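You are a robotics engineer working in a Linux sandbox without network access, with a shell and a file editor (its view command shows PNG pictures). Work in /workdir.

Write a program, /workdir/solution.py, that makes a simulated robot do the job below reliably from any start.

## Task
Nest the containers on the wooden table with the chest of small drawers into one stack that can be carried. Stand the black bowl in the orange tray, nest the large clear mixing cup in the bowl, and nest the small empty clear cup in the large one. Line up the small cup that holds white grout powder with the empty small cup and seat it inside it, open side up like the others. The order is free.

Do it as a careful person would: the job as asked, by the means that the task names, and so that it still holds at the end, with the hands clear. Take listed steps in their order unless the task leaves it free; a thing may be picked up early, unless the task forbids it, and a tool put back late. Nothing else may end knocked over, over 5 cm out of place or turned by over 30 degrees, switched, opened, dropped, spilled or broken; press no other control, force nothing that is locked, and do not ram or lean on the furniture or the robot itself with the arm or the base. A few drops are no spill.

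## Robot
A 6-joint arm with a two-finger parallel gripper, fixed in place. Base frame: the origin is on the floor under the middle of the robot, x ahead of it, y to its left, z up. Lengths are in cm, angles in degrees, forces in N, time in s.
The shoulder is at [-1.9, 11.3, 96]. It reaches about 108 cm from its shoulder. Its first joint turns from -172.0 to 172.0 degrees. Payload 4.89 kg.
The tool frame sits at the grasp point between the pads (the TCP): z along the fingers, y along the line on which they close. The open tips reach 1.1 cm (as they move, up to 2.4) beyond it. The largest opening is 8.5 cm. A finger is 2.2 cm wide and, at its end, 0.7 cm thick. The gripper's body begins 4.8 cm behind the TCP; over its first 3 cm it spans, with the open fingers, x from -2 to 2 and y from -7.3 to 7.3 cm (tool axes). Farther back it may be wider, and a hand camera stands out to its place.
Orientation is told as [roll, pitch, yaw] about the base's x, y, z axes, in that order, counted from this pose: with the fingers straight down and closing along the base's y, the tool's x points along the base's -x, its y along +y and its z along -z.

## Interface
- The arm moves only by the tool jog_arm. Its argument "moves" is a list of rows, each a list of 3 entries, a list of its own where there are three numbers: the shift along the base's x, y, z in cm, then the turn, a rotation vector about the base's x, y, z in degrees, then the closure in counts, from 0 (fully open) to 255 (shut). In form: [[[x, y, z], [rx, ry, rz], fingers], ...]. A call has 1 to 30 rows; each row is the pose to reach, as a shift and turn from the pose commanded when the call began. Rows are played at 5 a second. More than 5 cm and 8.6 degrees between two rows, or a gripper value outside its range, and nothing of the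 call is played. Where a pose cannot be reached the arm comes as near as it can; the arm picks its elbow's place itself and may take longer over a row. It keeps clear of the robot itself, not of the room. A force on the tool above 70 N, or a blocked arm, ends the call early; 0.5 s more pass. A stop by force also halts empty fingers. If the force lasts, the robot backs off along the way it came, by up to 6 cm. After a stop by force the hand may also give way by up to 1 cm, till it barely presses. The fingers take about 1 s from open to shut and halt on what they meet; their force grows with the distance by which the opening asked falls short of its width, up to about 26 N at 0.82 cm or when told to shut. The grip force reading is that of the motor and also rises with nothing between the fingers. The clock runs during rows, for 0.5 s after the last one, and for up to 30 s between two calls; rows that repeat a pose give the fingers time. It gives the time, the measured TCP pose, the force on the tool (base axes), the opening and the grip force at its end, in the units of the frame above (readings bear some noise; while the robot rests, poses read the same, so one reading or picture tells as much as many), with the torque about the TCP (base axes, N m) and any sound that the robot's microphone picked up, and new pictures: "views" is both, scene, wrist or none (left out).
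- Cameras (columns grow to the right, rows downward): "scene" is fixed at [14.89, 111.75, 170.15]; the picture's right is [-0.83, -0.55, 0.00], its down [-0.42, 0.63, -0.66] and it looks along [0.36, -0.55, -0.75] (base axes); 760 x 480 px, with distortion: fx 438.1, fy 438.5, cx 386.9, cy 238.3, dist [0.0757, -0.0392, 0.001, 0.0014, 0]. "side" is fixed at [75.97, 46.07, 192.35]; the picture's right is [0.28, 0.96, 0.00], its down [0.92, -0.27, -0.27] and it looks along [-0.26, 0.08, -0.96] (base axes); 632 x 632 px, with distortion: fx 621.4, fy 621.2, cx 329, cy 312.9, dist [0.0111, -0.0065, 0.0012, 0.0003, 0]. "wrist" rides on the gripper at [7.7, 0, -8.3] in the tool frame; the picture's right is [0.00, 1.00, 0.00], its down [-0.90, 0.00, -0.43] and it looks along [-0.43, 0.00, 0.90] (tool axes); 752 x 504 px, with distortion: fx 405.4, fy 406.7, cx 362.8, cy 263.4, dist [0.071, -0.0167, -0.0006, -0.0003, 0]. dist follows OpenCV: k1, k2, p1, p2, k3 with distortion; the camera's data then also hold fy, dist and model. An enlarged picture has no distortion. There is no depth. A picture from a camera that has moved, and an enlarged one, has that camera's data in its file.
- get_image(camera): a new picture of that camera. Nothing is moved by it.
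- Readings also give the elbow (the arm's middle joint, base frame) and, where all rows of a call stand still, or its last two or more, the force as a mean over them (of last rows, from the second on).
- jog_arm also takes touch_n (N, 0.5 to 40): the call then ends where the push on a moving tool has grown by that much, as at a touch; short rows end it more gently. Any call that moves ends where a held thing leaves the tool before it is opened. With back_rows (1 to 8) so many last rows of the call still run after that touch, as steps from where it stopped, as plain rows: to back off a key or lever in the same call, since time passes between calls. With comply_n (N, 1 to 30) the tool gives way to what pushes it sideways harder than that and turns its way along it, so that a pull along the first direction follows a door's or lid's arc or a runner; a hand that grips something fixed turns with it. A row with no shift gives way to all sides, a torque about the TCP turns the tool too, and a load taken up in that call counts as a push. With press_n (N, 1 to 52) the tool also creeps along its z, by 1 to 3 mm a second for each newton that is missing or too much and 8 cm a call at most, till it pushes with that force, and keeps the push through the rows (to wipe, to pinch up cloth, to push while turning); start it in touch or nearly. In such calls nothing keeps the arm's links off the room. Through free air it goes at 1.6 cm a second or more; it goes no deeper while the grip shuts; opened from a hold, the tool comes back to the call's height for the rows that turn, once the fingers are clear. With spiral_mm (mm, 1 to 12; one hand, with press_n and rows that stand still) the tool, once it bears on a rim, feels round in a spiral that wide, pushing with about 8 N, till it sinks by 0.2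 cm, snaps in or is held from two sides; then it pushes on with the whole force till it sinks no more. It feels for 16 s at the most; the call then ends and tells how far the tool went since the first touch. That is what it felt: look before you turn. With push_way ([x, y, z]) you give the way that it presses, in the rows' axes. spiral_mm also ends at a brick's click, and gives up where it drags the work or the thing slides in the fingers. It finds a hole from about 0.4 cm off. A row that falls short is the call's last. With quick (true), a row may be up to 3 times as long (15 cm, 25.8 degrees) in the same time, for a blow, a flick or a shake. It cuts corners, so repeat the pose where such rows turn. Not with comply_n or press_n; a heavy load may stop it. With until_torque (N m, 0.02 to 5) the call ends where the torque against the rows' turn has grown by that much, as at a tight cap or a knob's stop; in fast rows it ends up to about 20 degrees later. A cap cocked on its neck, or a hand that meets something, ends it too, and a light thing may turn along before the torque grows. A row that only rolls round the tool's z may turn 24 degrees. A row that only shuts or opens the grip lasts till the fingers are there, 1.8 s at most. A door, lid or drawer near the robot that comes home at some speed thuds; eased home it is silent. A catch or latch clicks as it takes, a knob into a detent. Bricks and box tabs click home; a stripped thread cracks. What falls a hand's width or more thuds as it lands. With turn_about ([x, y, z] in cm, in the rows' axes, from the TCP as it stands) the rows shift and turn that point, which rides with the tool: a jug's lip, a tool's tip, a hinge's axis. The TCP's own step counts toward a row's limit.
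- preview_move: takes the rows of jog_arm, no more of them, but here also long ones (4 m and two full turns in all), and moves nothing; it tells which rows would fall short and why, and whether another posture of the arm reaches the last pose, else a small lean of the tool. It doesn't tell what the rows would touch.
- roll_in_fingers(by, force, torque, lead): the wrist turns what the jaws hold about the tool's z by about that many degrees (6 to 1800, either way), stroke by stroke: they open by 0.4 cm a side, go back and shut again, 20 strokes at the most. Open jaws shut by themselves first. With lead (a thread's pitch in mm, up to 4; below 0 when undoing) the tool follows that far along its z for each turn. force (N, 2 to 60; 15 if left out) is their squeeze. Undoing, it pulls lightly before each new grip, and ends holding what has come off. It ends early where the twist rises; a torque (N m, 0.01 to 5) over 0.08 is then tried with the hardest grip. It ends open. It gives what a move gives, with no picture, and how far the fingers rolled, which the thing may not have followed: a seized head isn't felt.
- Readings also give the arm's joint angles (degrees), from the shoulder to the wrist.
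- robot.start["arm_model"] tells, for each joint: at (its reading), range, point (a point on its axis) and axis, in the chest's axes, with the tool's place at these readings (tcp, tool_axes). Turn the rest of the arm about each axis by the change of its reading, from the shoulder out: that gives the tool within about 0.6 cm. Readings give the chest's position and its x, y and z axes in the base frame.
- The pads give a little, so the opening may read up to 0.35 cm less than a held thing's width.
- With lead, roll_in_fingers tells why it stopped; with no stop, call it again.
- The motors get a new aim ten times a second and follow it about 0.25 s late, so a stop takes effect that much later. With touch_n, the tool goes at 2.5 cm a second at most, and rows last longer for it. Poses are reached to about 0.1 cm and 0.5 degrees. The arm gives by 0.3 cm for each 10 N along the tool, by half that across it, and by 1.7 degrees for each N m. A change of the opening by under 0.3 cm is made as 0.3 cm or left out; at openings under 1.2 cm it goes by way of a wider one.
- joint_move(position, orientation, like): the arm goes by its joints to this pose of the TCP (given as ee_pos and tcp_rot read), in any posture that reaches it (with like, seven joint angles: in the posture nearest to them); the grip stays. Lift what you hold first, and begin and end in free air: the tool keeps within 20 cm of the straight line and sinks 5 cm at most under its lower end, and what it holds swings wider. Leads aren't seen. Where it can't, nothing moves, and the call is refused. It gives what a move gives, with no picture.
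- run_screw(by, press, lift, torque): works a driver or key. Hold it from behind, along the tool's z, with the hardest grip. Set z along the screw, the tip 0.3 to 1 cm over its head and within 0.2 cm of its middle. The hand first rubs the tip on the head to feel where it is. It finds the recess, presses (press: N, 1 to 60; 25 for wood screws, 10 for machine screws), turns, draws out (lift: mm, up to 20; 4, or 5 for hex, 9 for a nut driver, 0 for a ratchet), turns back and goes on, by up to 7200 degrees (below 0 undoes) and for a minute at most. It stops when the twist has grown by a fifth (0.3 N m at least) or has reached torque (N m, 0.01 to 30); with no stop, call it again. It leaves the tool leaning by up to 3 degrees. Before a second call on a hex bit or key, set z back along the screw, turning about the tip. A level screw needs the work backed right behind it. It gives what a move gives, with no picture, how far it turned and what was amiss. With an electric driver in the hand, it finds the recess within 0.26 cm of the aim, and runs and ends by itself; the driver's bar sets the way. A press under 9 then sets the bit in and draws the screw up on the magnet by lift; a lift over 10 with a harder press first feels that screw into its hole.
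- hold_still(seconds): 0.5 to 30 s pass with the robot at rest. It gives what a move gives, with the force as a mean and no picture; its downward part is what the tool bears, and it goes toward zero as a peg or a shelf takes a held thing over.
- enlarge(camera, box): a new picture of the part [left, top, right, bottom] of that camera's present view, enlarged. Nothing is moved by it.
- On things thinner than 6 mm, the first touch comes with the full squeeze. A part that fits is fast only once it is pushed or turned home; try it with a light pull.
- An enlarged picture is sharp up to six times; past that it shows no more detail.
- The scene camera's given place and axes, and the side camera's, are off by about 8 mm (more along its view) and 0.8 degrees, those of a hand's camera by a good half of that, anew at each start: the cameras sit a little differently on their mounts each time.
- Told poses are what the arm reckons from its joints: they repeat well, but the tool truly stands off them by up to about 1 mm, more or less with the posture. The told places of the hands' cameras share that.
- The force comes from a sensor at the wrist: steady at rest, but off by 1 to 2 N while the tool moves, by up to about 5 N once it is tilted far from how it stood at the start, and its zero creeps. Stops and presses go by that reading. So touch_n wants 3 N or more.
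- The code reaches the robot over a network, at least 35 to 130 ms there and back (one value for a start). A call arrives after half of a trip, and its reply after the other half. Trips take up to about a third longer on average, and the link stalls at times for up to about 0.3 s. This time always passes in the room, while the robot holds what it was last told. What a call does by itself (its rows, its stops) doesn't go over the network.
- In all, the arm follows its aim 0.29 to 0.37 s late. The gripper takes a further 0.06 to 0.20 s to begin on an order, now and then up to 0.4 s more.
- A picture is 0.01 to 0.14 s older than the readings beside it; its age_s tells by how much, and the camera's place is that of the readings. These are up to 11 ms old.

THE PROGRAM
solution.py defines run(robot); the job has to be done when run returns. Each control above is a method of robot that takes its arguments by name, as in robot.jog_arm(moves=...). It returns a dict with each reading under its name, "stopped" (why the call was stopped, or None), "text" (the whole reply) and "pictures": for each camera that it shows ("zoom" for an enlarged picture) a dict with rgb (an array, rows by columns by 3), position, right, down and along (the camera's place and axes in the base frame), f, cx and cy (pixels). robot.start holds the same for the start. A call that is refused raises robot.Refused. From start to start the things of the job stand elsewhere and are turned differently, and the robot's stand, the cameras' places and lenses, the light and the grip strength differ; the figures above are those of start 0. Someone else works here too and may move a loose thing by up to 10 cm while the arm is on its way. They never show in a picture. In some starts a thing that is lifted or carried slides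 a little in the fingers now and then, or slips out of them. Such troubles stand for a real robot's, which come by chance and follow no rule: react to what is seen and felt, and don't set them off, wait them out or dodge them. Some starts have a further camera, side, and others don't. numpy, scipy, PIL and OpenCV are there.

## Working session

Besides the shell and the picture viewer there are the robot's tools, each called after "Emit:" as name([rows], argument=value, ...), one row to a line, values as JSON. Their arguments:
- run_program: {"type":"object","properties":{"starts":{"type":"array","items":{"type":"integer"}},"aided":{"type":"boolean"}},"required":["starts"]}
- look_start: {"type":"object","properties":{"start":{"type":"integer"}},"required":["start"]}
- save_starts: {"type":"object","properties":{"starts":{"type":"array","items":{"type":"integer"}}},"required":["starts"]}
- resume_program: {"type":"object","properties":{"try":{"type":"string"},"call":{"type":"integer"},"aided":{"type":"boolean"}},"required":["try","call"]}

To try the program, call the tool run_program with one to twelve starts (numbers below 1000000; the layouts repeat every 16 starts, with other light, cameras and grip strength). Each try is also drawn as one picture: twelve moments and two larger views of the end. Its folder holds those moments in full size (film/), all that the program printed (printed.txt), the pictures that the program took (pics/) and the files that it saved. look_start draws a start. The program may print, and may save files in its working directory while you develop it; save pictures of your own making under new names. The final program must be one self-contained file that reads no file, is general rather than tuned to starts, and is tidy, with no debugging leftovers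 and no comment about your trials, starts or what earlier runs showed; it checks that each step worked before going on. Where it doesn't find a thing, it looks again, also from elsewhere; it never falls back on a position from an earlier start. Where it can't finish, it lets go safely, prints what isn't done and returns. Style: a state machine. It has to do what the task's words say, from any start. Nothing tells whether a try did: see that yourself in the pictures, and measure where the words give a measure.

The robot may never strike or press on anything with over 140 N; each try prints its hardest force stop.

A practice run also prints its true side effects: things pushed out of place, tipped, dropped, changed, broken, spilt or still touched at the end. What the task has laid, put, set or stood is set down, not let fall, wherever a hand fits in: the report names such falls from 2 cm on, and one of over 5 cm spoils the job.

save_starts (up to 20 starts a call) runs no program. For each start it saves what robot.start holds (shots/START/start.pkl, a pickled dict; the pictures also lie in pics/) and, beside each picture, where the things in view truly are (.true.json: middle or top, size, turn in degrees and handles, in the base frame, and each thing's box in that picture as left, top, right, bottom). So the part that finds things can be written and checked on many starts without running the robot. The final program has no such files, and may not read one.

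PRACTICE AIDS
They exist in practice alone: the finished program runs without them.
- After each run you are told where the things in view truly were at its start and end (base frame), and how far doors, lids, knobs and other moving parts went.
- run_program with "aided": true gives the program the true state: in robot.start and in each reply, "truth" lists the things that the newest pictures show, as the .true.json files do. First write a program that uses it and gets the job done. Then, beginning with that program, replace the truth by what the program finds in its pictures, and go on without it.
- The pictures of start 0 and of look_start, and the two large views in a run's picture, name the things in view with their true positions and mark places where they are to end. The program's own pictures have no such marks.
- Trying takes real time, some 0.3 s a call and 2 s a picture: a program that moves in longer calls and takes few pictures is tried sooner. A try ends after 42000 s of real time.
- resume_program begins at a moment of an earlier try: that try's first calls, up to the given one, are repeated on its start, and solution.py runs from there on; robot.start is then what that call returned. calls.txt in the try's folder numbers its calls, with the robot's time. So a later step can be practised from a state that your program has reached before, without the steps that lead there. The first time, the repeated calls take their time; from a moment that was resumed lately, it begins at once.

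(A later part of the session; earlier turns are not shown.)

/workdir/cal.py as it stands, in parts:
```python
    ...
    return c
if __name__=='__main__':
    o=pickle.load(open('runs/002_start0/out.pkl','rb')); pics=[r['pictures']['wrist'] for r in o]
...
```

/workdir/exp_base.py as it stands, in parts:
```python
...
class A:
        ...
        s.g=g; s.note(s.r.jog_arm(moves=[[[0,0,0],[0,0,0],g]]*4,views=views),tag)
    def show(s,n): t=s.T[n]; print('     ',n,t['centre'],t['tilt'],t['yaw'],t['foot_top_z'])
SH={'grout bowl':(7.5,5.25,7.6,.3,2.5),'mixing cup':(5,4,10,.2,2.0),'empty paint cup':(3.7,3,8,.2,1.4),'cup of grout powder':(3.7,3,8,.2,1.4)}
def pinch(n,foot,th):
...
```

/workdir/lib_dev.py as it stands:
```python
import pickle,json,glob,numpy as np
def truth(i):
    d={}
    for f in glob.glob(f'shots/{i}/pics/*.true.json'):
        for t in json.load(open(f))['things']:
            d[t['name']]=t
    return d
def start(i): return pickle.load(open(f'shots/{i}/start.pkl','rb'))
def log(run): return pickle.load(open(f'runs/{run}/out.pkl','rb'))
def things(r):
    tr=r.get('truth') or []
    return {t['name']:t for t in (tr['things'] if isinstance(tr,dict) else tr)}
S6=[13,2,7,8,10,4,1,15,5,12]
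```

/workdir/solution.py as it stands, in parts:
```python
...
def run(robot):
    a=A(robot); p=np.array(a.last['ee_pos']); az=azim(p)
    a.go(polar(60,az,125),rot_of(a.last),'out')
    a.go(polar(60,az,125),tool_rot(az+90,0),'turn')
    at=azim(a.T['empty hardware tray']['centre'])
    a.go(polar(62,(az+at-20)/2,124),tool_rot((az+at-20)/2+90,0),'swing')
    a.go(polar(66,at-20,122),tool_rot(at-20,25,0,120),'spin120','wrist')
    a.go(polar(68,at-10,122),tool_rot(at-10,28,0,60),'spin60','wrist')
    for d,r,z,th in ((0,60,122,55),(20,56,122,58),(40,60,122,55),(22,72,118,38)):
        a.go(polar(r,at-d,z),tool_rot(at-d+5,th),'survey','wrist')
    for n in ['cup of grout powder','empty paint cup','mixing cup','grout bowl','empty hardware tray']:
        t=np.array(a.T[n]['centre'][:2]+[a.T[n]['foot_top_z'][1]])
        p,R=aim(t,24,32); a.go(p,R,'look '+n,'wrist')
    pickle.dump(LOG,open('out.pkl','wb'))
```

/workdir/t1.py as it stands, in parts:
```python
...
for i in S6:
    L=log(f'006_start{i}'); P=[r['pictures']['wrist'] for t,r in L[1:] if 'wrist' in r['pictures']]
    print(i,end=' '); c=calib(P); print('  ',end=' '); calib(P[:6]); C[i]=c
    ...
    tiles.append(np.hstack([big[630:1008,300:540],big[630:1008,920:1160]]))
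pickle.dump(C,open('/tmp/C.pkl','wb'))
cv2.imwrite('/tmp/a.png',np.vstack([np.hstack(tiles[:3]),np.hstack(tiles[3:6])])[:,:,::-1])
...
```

View /tmp/a.png

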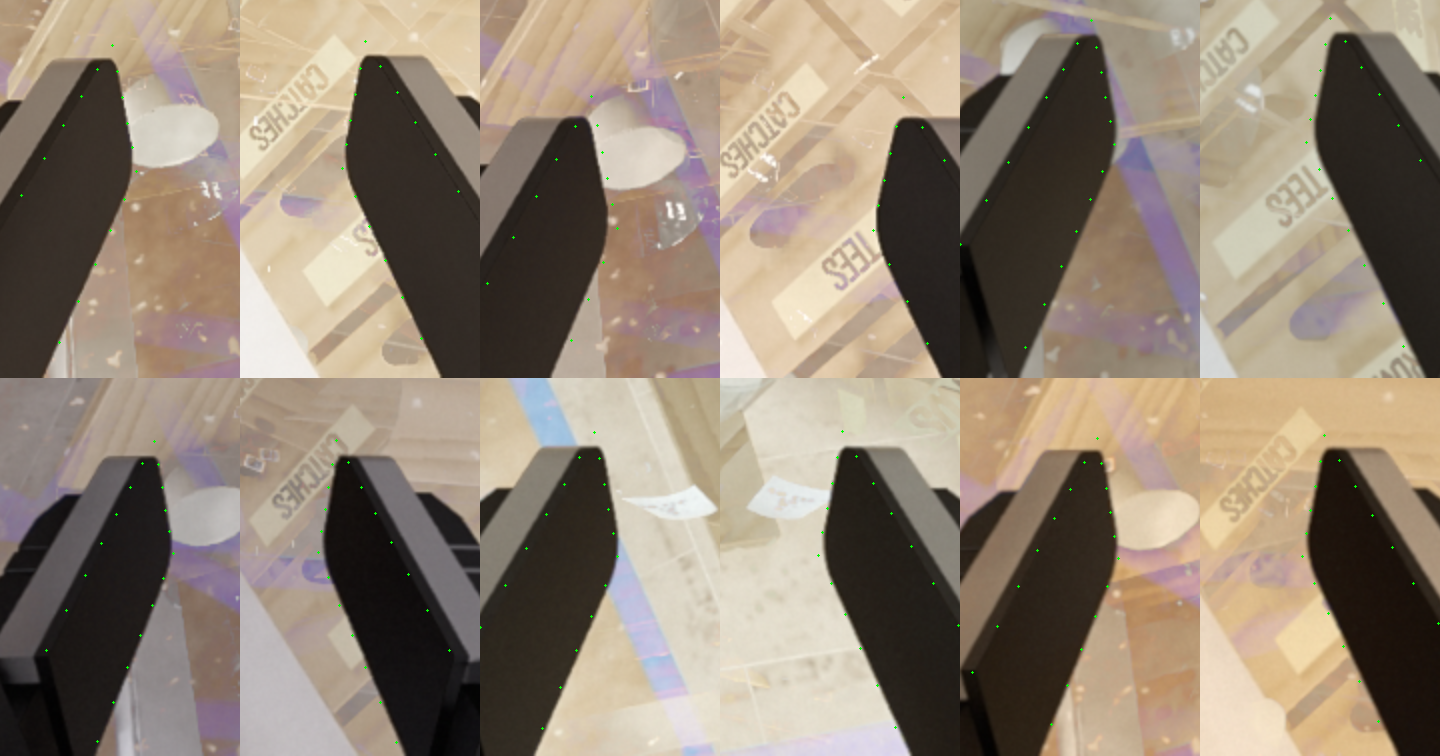

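View /tmp/b.png

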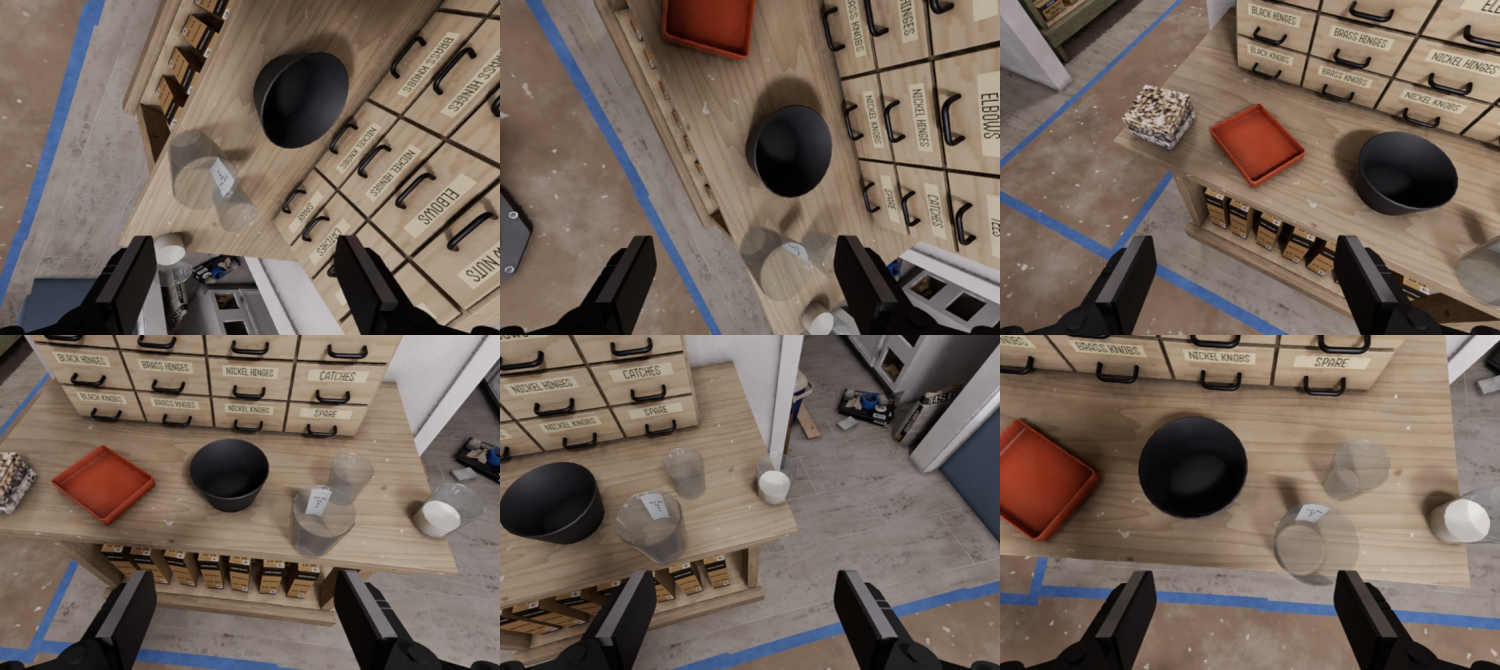

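```bash
cd /workdir; mkdir -p src; cat > src/a_head.py <<'E'
"""Nest tray, bowl, mixing cup, empty cup and powder cup into one stack.

The hand camera is calibrated from a short sweep over the table. Each container is
then found by its outline, taken, measured in the hand, lowered until it is felt to
land, and checked in new pictures. Lengths are in cm and angles in degrees.
"""
from dataclasses import dataclass, replace
from itertools import combinations

import cv2
import numpy as np
from scipy.ndimage import maximum_filter
from scipy.optimize import least_squares
from scipy.signal import fftconvolve
from scipy.spatial.transform import Rotation

UP = np.array([0.0, 0.0, 1.0])

# The arm and its hand.
ARM_BASE = np.array([6.0, 0.0, 96.0])
WRIST_TO_TCP, WRIST_ASIDE, WRIST_STEP = 24.2, 13.4, 10.0
MAX_STRETCH, MAX_LAST_JOINT = 80.3, 172.0
CAMERA_IN_TOOL = np.array([7.7, 0.0, -8.3])
CAMERA_AIM = np.array([-0.43, 0.0, 0.903])
FULL_OPENING = 8.5

# The containers.
TRAY_SIZE = np.array([16.0, 13.0])
TRAY_HEIGHT = 2.5
FLOOR_THICKNESS = 0.4
POWDER_HEIGHT, POWDER_RADIUS = 3.7, 3.12
USUAL_TABLE_HEIGHT = 88.0


@dataclass(frozen=True)
class Kind:
    """A round container that widens from its foot to its rim."""
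    name: str
    rim: float
    base: float
    height: float
    wall: float
    grip_depth: float
    seat: float  # height of its foot over the foot of the container that takes it
    play: float  # how far off that container's axis it may stand

    @property
    def taper(self):
        return (self.rim - self.base) / self.height


BOWL = Kind("black bowl", 7.5, 5.25, 7.6, 0.3, 2.6, FLOOR_THICKNESS, 3.0)
MIXING = Kind("large mixing cup", 5.0, 4.0, 10.0, 0.2, 2.2, FLOOR_THICKNESS, 1.6)
EMPTY = Kind("small empty cup", 3.7, 3.0, 8.0, 0.2, 1.5, FLOOR_THICKNESS, 1.4)
POWDER = Kind("cup of grout powder", 3.7, 3.0, 8.0, 0.2, 1.7, 4.3, 0.6)
ORDER = (BOWL, MIXING, EMPTY, POWDER)


@dataclass(frozen=True)
class Sighting:
    """Where a thing is, and how well the pictures support that (0 to 1)."""
    foot: np.ndarray
    axis: np.ndarray
    support: float
    yaw: float = 0.0

    @property
    def tilt(self):
        return np.degrees(np.arccos(min(self.axis[2], 1.0)))


def unit(vectors):
    return vectors / np.linalg.norm(vectors, axis=-1, keepdims=True)


def level(angle):
    """The level unit vector at this angle from the base's x."""
    angle = np.radians(angle)
    return np.stack([np.cos(angle), np.sin(angle), np.zeros_like(angle)], axis=-1)


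def apart(a, b):
    """Level distance between points."""
    return np.linalg.norm((a - b)[..., :2], axis=-1)


def at_height(point, z):
    return np.array([point[0], point[1], z])


def azimuth(point):
    return np.degrees(np.arctan2(point[1] - ARM_BASE[1], point[0] - ARM_BASE[0]))


E
cat > src/b_vision.py <<'E'
# ---------------------------------------------------------------------- pictures

def edge_field(lab):
    """Edge directions as doubled-angle complex numbers, of length 1 at clear edges."""
    smooth = cv2.GaussianBlur(lab, (0, 0), BLUR)
    dx, dy = (cv2.Sobel(smooth, cv2.CV_32F, *order, scale=0.125) for order in ((1, 0), (0, 1)))
    energy = (dx * dx + dy * dy).sum(-1)
    return ((dx + 1j * dy) ** 2).sum(-1) / (energy + EPS * np.sqrt(energy) + 1e-6)

BLUR=1.0; EPS=1.0; CHROMA=2.5

class View:
    """A picture with its camera, corrected by the mount's error (shift, then turn)."""

    def __init__(self, picture, mount=np.zeros(6)):
        self.rgb = np.ascontiguousarray(picture["rgb"])
        self.focal = np.array([picture["f"], picture.get("fy", picture["f"])])
        self.centre = np.array([picture["cx"], picture["cy"]])
        self.dist = np.array(picture.get("dist", np.zeros(5)), float)
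        self.origin, self.axes = mounted(picture, mount)
        lab = cv2.cvtColor(self.rgb.astype(np.float32) / 255, cv2.COLOR_RGB2Lab)
        self.lab = lab * np.float32([1, CHROMA, CHROMA])
        field = edge_field(self.lab)
        self.edges = np.dstack([field.real, field.imag]).astype(np.float32)

    def project(self, points):
        local = (points - self.origin) @ self.axes
        depth = np.maximum(local[..., 2], 1e-3)
        x, y = (np.clip(local[..., i] / depth, -1.4, 1.4) for i in (0, 1))
        k1, k2, p1, p2, k3 = self.dist
        r2 = x * x + y * y
        gain = 1 + r2 * (k1 + r2 * (k2 + r2 * k3))
        u = x * gain + 2 * p1 * x * y + p2 * (r2 + 2 * x * x)
        v = y * gain + 2 * p2 * x * y + p1 * (r2 + 2 * y * y)
        return np.stack([u, v], axis=-1) * self.focal + self.centre

    def rays(self, pixels):
        """Directions through pixels, in the camera's own axes."""
        plain = (np.reshape(pixels, (-1, 1, 2)) - self.centre) / self.focal
        plain = cv2.undistortPoints(plain, np.eye(3), self.dist).reshape(-1, 2)
        return np.column_stack([plain, np.ones(len(plain))])

    def on_plane(self, pixels, z):
        rays = self.rays(pixels) @ self.axes.T
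        return self.origin + rays * (z - self.origin[2]) / np.minimum(rays[:, 2:], -1e-3)

    @staticmethod
    def sample(image, pixels, outside=0.0):
        return cv2.remap(image, pixels.astype(np.float32), None, cv2.INTER_LINEAR,
                         borderValue=(outside,) * 3)

    def colour(self, points):
        """Lab colours at these points; not a number outside the picture."""
        lab = self.sample(self.lab, self.project(points)[None], np.nan)[0]
        return lab / np.float32([1, CHROMA, CHROMA])

    def support(self, points, tangents):
        """How well edges follow each candidate outline (candidates by points by 3)."""
        pixels = self.project(points)
        du, dv = np.moveaxis(unit(self.project(points + 0.01 * tangents) - pixels + 1e-9), -1, 0)
        edges = self.sample(self.edges, pixels)
        return -(edges[..., 0] * (du * du - dv * dv) + edges[..., 1] * 2 * du * dv).mean(-1)


def mounted(picture, mount):
    """The camera's true place and axes, given the error of its mount."""
    axes = Rotation.from_matrix(np.column_stack([picture[k] for k in ("right", "down", "along")]))
    return (picture["position"] + axes.apply(mount[:3]),
            (axes * Rotation.from_rotvec(mount[3:], degrees=True)).as_matrix())


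def calibrate(pictures):
    """The hand camera's mount error and points of the room, from matched features."""
    sift = cv2.SIFT_create(nfeatures=2500, contrastThreshold=0.01)
    features = []
    for picture in pictures:
        view = View(picture)
        keys, codes = sift.detectAndCompute(cv2.cvtColor(view.rgb, cv2.COLOR_RGB2GRAY), None)
        features.append((view.rays(np.array([key.pt for key in keys]) - 0.25), codes))
    pairs = []
    for i, j in combinations(range(len(pictures)), 2):
        matches = cv2.BFMatcher().knnMatch(features[i][1], features[j][1], k=2)
        good = [best for best, second in matches if best.distance < 0.72 * second.distance]
        a = features[i][0][[match.queryIdx for match in good]]
        b = features[j][0][[match.trainIdx for match in good]]
        moved = np.linalg.norm(a - b, axis=1) > 0.01  # the fingers ride with the camera
        pairs.append((i, j, a[moved], b[moved]))

    def intersect(mount):
        cameras = [mounted(picture, mount) for picture in pictures]
        misses, points = [], []
        for i, j, a, b in pairs:
            (origin, axes_a), (other, axes_b) = cameras[i], cameras[j]
            a, b, baseline = a @ axes_a.T, b @ axes_b.T, other - origin
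            across_a, across_b = np.cross(baseline, a), np.cross(baseline, b)
            spread = np.hstack([across_a @ axes_b[:, :2], across_b @ axes_a[:, :2]])
            misses.append((across_a * b).sum(1) / np.linalg.norm(spread, axis=1))
            normal = np.cross(a, b)
            reach = (across_b * normal).sum(1) / (normal * normal).sum(1)
            points.append(origin + a * reach[:, None])
        return np.concatenate(misses) * pictures[0]["f"], np.vstack(points)

    mount = np.zeros(6)
    for scale in (3.0, 1.0, 0.5):
        mount = least_squares(lambda m: np.r_[intersect(m)[0], m], mount,
                              loss="cauchy", f_scale=scale).x
    misses, points = intersect(mount)
    return mount, points[np.abs(misses) < 0.7]


def table_height(points, near):
    """The height shared by most of the points around a place on the table."""
    heights = points[(apart(points, near) < 50) & (np.abs(points[:, 2] - near[2]) < 20), 2]
    if len(heights) < 20:
        return None
    close = np.abs(heights - heights[:, None]) < 0.4
    return float(np.median(heights[close[close.sum(1).argmax()]]))


# ---------------------------------------------------------------------- outlines

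def ring(centres, axes, radius, count):
    first = unit(np.cross([0.0, 1.0, 0.0], axes))[:, None]
    second = np.cross(axes[:, None], first)
    angles = np.linspace(0, 2 * np.pi, count, endpoint=False)[:, None]
    cos, sin = np.cos(angles), np.sin(angles)
    return centres[:, None] + radius * (cos * first + sin * second), cos * second - sin * first


def container_outline(kind, feet, axes, nested):
    """Points and tangents of the circles that show of a container, for many poses."""
    circles = [(kind.height, kind.rim, 72), (kind.height, kind.rim - kind.wall, 36)]
    if kind is POWDER:
        circles.append((POWDER_HEIGHT, POWDER_RADIUS, 48))
    elif kind is not BOWL and not nested:
        circles.append((0.0, kind.base, 48))
    parts = [ring(feet + height * axes, axes, radius, count) for height, radius, count in circles]
    return [np.concatenate(part, axis=1) for part in zip(*parts)]


def tray_outline(feet, yaws):
    steps = np.linspace(-0.45, 0.45, 24)[:, None]
    length, width = level(yaws)[:, None], level(yaws + 90)[:, None]
    top = feet[:, None] + TRAY_HEIGHT * UP
    points, tangents = [], []
    for along, across, (span, gap) in ((length, width, TRAY_SIZE), (width, length, TRAY_SIZE[::-1])):
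        for side in (-0.5, 0.5):
            points.append(top + steps * span * along + side * gap * across)
            tangents.append(along + 0 * steps)
    return np.concatenate(points, axis=1), np.concatenate(tangents, axis=1)


def best_fit(views, outline, spread, rounds=9, count=300):
    """The offsets, of about the given spread, whose outline the edges support best."""
    random = np.random.default_rng(0)
    spread = np.array(spread, float)
    mean, shape = np.zeros(len(spread)), np.eye(len(spread))
    for _ in range(rounds):
        trials = random.multivariate_normal(mean, shape, count)
        trials[0] = mean
        points, tangents = outline(trials * spread)
        support = np.mean([view.support(points, tangents) for view in views], axis=0)
        elite = trials[np.argsort(0.004 * (trials ** 2).sum(1) - support)[:count // 10]]
        mean, shape = elite.mean(0), 0.9 * np.cov(elite.T) + 0.1 * shape
    return mean * spread, float(support[0])


def fit_container(views, kind, foot, spread, axis=UP, nested=False):
    """Refine a container's pose; spread is for its rim's level place, height and lean."""
    rim = foot + kind.height * axis
    shift, rise, lean = spread

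    def poses(offsets):
        axes = unit(axis + np.radians(offsets[:, 3:]) @ np.eye(3)[:2])
        return rim + offsets[:, :3] - kind.height * axes, axes

    offsets, support = best_fit(
        views, lambda offsets: container_outline(kind, *poses(offsets), nested),
        [shift, shift, rise, lean, lean], rounds=14 if lean else 8)
    feet, axes = poses(offsets[None])
    return Sighting(feet[0], axes[0], support)


def fit_tray(views, guess, shift):
    def outline(offsets):
        return tray_outline(guess.foot + offsets[:, :2] @ np.eye(3)[:2], guess.yaw + offsets[:, 2])

    offsets, support = best_fit(views, outline, [shift, shift, 5 * shift])
    return Sighting(guess.foot + [*offsets[:2], 0], UP, support, guess.yaw + offsets[2])


def rim_candidates(views, kind, foot, reach, count, cell=0.12):
    """Feet of upright containers whose rims get the most votes around a place."""
    steps = np.arange(-reach - kind.rim, reach + kind.rim, cell)
    grid = foot + np.stack([*np.meshgrid(steps, steps), np.zeros((len(steps),) * 2)], axis=-1)
    field = 0
    for view in views:
        flat = view.sample(view.lab, view.project(grid + kind.height * UP), np.nan)
        with np.errstate(invalid="ignore"):
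            field = field + np.nan_to_num(edge_field(flat))
    half = int(kind.rim / cell) + 4
    spokes = cell * (np.arange(-half, half + 1) + 1j * np.arange(-half, half + 1)[:, None])
    band = np.exp(-0.5 * ((np.abs(spokes) - kind.rim + kind.wall / 4) / 0.1) ** 2)
    votes = fftconvolve(field, band * np.exp(-2j * np.angle(spokes)), "same").real
    peaks = (votes == maximum_filter(votes, int(2 / cell))) & (apart(grid, foot) < reach)
    return grid[peaks][np.argsort(-votes[peaks])[:count]]


def orange_patches(view, z):
    """Sightings of orange patches of the tray's size, taken to stand at height z."""
    red, green, blue = np.moveaxis(cv2.GaussianBlur(view.rgb, (0, 0), 1).astype(float), -1, 0)
    mask = (red > 40) & (red > 1.7 * green) & (red > 1.9 * blue) & (green - blue < 0.5 * (red - green))
    contours, _ = cv2.findContours(mask.astype(np.uint8), cv2.RETR_EXTERNAL, cv2.CHAIN_APPROX_NONE)
    patches = []
    for contour in contours:
        if cv2.contourArea(contour) < 150:
            continue
        border = view.on_plane(contour, z + TRAY_HEIGHT)[:, :2].astype(np.float32)
        middle, size, yaw = cv2.minAreaRect(border)
        miss = np.abs(np.sort(size)[::-1] / TRAY_SIZE - 1).max()
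        fill = cv2.contourArea(border) / max(size[0] * size[1], 1)
        foot = np.array([*middle, z])
        if miss < 0.4 and fill > 0.6 and apart(foot, ARM_BASE) < 125:
            patches.append(Sighting(foot, UP, fill - miss, yaw + 90 * (size[0] < size[1])))
    return patches


E
cat > t2.py <<'E'
from lib_dev import *; import time,sys
exec(open('src/a_head.py').read()+open('src/b_vision.py').read())
NAME={BOWL:'grout bowl',MIXING:'mixing cup',EMPTY:'empty paint cup',POWDER:'cup of grout powder'}
def foot(t): return np.array(t['centre'][:2]+[t['foot_top_z'][0]])
if __name__=='__main__':
  for i in range(16):
    s=start(i); T=foot(truth(i)['empty hardware tray'])
    print(i,[(c,[(round(apart(p.foot,T),1),round(p.support,2)) for p in orange_patches(View(s['pictures'][c]),88)]) for c in ('scene','side')].__repr__().replace('np.float64',''))
  C={}
  for i in S6:
    L=log(f'006_start{i}'); P=[r['pictures']['wrist'] for t,r in L[1:] if 'wrist' in r['pictures']]
    T=truth(i); t=time.time(); m,pts=calibrate(P[:6]); z=table_height(pts,foot(T['empty hardware tray'])); C[i]=(m,z)
    print(i,m.round(2),len(pts),round(z,2),round(time.time()-t,1))
  pickle.dump(C,open('/tmp/C.pkl','wb'))
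E
python3 t2.py
```

```text
0 [('scene', [((0.2), (0.93))]), ('side', [((1.0), (0.89))])]
1 [('scene', [((1.2), (0.87))]), ('side', [((1.0), (0.91))])]
2 [('scene', [((1.6), (0.67))]), ('side', [((0.5), (0.88))])]
3 [('scene', [((1.8), (0.87))]), ('side', [((0.4), (0.91))])]
4 [('scene', [((1.2), (0.94))]), ('side', [((0.8), (0.92))])]
5 [('scene', [((0.7), (0.77))]), ('side', [((1.2), (0.93))])]
6 [('scene', [((3.5), (0.78))]), ('side', [((0.5), (0.92))])]
7 [('scene', [((2.5), (0.91))]), ('side', [((0.1), (0.86))])]
8 [('scene', [((2.8), (0.78))]), ('side', [((0.7), (0.92))])]
9 [('scene', [((1.9), (0.84))]), ('side', [((0.4), (0.94))])]
10 [('scene', [((1.4), (0.9))]), ('side', [((0.4), (0.94))])]
11 [('scene', [((1.8), (0.88))]), ('side', [((0.3), (0.94))])]
12 [('scene', [((1.6), (0.82))]), ('side', [((0.6), (0.93))])]
13 [('scene', [((3.6), (0.88))]), ('side', [((0.5), (0.93))])]
14 [('scene', [((0.6), (0.88))]), ('side', [((0.8), (0.89))])]
15 [('scene', [((2.7), (0.66))]), ('side', [((0.6), (0.94))])]
13 [-0.03  0.04  0.26  0.45  0.07  0.38] 1724 88.01 1.5
2 [-0.27 -0.55  1.23  0.12 -0.25  0.11] 1489 87.98 1.4
7 [-0.18  0.13  0.03 -0.45 -0.19  0.16] 1272 88.0 1.4
8 [-0.07 -0.56 -1.08  0.33 -0.32  0.26] 1400 87.94 1.5
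10 [-0.09 -0.19  0.18  0.17  0.12 -0.03] 898 87.99 1.4
4 [-0.24 -0.32 -0.17  0.17  0.14  0.23] 1428 87.96 1.4
1 [ 0.19 -0.21 -0.7  -0.36 -0.18  0.01] 913 93.82 1.4
15 [ 0.05 -0.75 -0.46 -0.1  -0.55  0.28] 858 88.12 1.4
5 [-0.45 -0.26 -0.72 -0.03 -0.11 -0.03] 1277 88.04 1.4
12 [ 0.24  0.19 -0.48  0.82  0.24  0.2 ] 825 88.04 1.6
```

```bash
cd /workdir; python3 - <<'E'
s=open('src/b_vision.py').read()
a=s.index('def table_height'); b=s.index('# ---------------------------------------------------------------------- outlines')
s=s[:a]+'''def table_height(points, near):
    """The height at which the points around a place on the table cover the widest area."""
    points = points[(apart(points, near) < 65) & (np.abs(points[:, 2] - near[2]) < 12)]
    if len(points) < 20:
        return None
    layers = [points[np.abs(points[:, 2] - z) < 0.4] for z in points[:, 2]]
    widest = max(layers, key=lambda layer: len(np.unique(layer[:, :2] // 4, axis=0)))
    return float(np.median(widest[:, 2]))


'''+s[b:]
open('src/b_vision.py','w').write(s)
E
cat > t3.py <<'E'
from t2 import *; import t2
C={}
for i in S6:
    L=log(f'006_start{i}'); P=[r['pictures']['wrist'] for t,r in L[1:] if 'wrist' in r['pictures']]
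    T=truth(i); m,pts=calibrate(P[:6]); near=foot(T['empty hardware tray']); z=table_height(pts,near); C[i]=(m,z)
    q=pts[(apart(pts,near)<65)]; cov=lambda z: len(np.unique(q[abs(q[:,2]-z)<.4][:,:2]//4,axis=0))
    print(i,round(z,2),cov(z),max(cov(h) for h in np.arange(76,100,.2) if abs(h-88)>1))
pickle.dump(C,open('/tmp/C.pkl','wb'))
E
python3 t3.py
cat > t4.py <<'E'
from t2 import *; import t2
C=pickle.load(open('/tmp/C.pkl','rb'))
for a in sys.argv[1:]: exec('t2.'+a)
E=[]
for i in S6:
    L=log(f'006_start{i}'); T=truth(i); m,z=C[i]
    S=[View(r['pictures']['wrist'],m) for t,r in L if t=='survey']
    out=f'{i:2d}'; t0=time.time()
    for k in ORDER:
        f=foot(T[NAME[k]]); v=[View(r['pictures']['wrist'],m) for t,r in L if t=='look '+NAME[k]]
        res=[]
        for views,c,reach in ((S,at_height(foot(T['mixing cup']),z),45),(v,at_height(f,z),14)):
            cs=[fit_container(views,k,c,(.25,0,0)) for c in rim_candidates(views,k,c,reach,5)]
            twin=[foot(T[NAME[o]]) for o in ORDER if o.rim==k.rim]
            tr=[c for c in cs if apart(c.foot,f)<1]; fa=[c.support for c in cs if min(apart(c.foot,w) for w in twin)>1]
            res.append(f'{tr[0].support:.2f}/{max(fa):.2f} {apart(tr[0].foot,f):.2f}' if tr else '  MISS ')
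        E.append([tr[0].support,max(fa),apart(tr[0].foot,f)])
        out+=' | '+' , '.join(res)
    v=[View(r['pictures']['wrist'],m) for t,r in L if t=='look empty hardware tray']
    s=fit_tray(v,orange_patches(v[0],z)[0],.3); e=s.foot-foot(T['empty hardware tray'])
    print(out,'| %.2f %.2f'%(s.support,np.hypot(*e[:2])),round(time.time()-t0))
print(np.array(E).reshape(-1,4,3).mean(0).round(3))
E
python3 t4.py
```

```text
13 88.02 65 16
2 87.98 61 17
7 88.02 59 15
8 87.96 51 17
10 87.96 55 13
4 87.97 44 16
1 87.89 41 15
15 88.14 66 13
5 88.08 46 17
12 88.04 43 17
13 | 0.82/0.26 0.16 , 0.83/0.22 0.11 | 0.52/0.23 0.07 , 0.70/0.29 0.10 | 0.46/0.23 0.12 , 0.68/0.26 0.09 | 0.36/0.21 0.06 , 0.71/0.22 0.07 | 0.95 0.04 5
 2 | 0.83/0.24 0.10 , 0.82/0.20 0.10 | 0.51/0.20 0.10 , 0.70/0.26 0.04 | 0.45/0.21 0.06 , 0.64/0.20 0.09 |   MISS  , 0.71/0.17 0.01 | 0.94 0.04 5
 7 | 0.69/0.26 0.27 , 0.81/0.22 0.24 | 0.51/0.21 0.28 , 0.67/0.19 0.24 | 0.38/0.21 0.23 , 0.62/0.18 0.19 | 0.34/0.21 0.14 , 0.68/0.21 0.22 | 0.93 0.18 5
 8 | 0.84/0.24 0.04 , 0.80/0.17 0.03 | 0.46/0.19 0.05 , 0.61/0.21 0.04 | 0.39/0.19 0.13 , 0.60/0.21 0.10 | 0.32/0.18 0.06 , 0.67/0.19 0.04 | 0.93 0.04 5
10 | 0.80/0.24 0.12 , 0.83/0.19 0.11 | 0.41/0.20 0.11 , 0.66/0.21 0.11 | 0.40/0.21 0.11 , 0.61/0.26 0.10 |   MISS  , 0.59/0.18 0.02 | 0.94 0.09 5
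 4 | 0.83/0.25 0.08 , 0.83/0.18 0.11 | 0.45/0.21 0.14 , 0.62/0.20 0.06 | 0.39/0.22 0.21 , 0.59/0.30 0.09 | 0.31/0.20 0.10 , 0.65/0.19 0.09 | 0.93 0.03 5
 1 | 0.69/0.25 0.18 , 0.76/0.14 0.11 | 0.52/0.20 0.37 , 0.66/0.16 0.15 | 0.41/0.20 0.40 , 0.61/0.20 0.25 | 0.35/0.22 0.25 , 0.69/0.16 0.08 | 0.94 0.09 5
15 | 0.78/0.27 0.14 , 0.83/0.15 0.17 | 0.49/0.24 0.16 , 0.69/0.25 0.14 | 0.44/0.17 0.22 , 0.63/0.28 0.15 | 0.31/0.18 0.04 , 0.66/0.19 0.13 | 0.93 0.10 5
 5 | 0.76/0.24 0.19 , 0.83/0.20 0.10 | 0.49/0.21 0.17 , 0.67/0.16 0.06 | 0.43/0.19 0.23 , 0.60/0.22 0.11 | 0.34/0.22 0.10 , 0.68/0.17 0.09 | 0.93 0.11 5
12 | 0.77/0.28 0.04 , 0.84/0.30 0.08 | 0.55/0.22 0.14 , 0.73/0.26 0.07 | 0.48/0.20 0.23 , 0.71/0.23 0.05 | 0.34/0.18 0.04 , 0.72/0.17 0.05 | 0.94 0.06 5
[[0.818 0.197 0.116]
 [0.671 0.218 0.101]
 [0.628 0.233 0.122]
 [0.676 0.185 0.08 ]]
```

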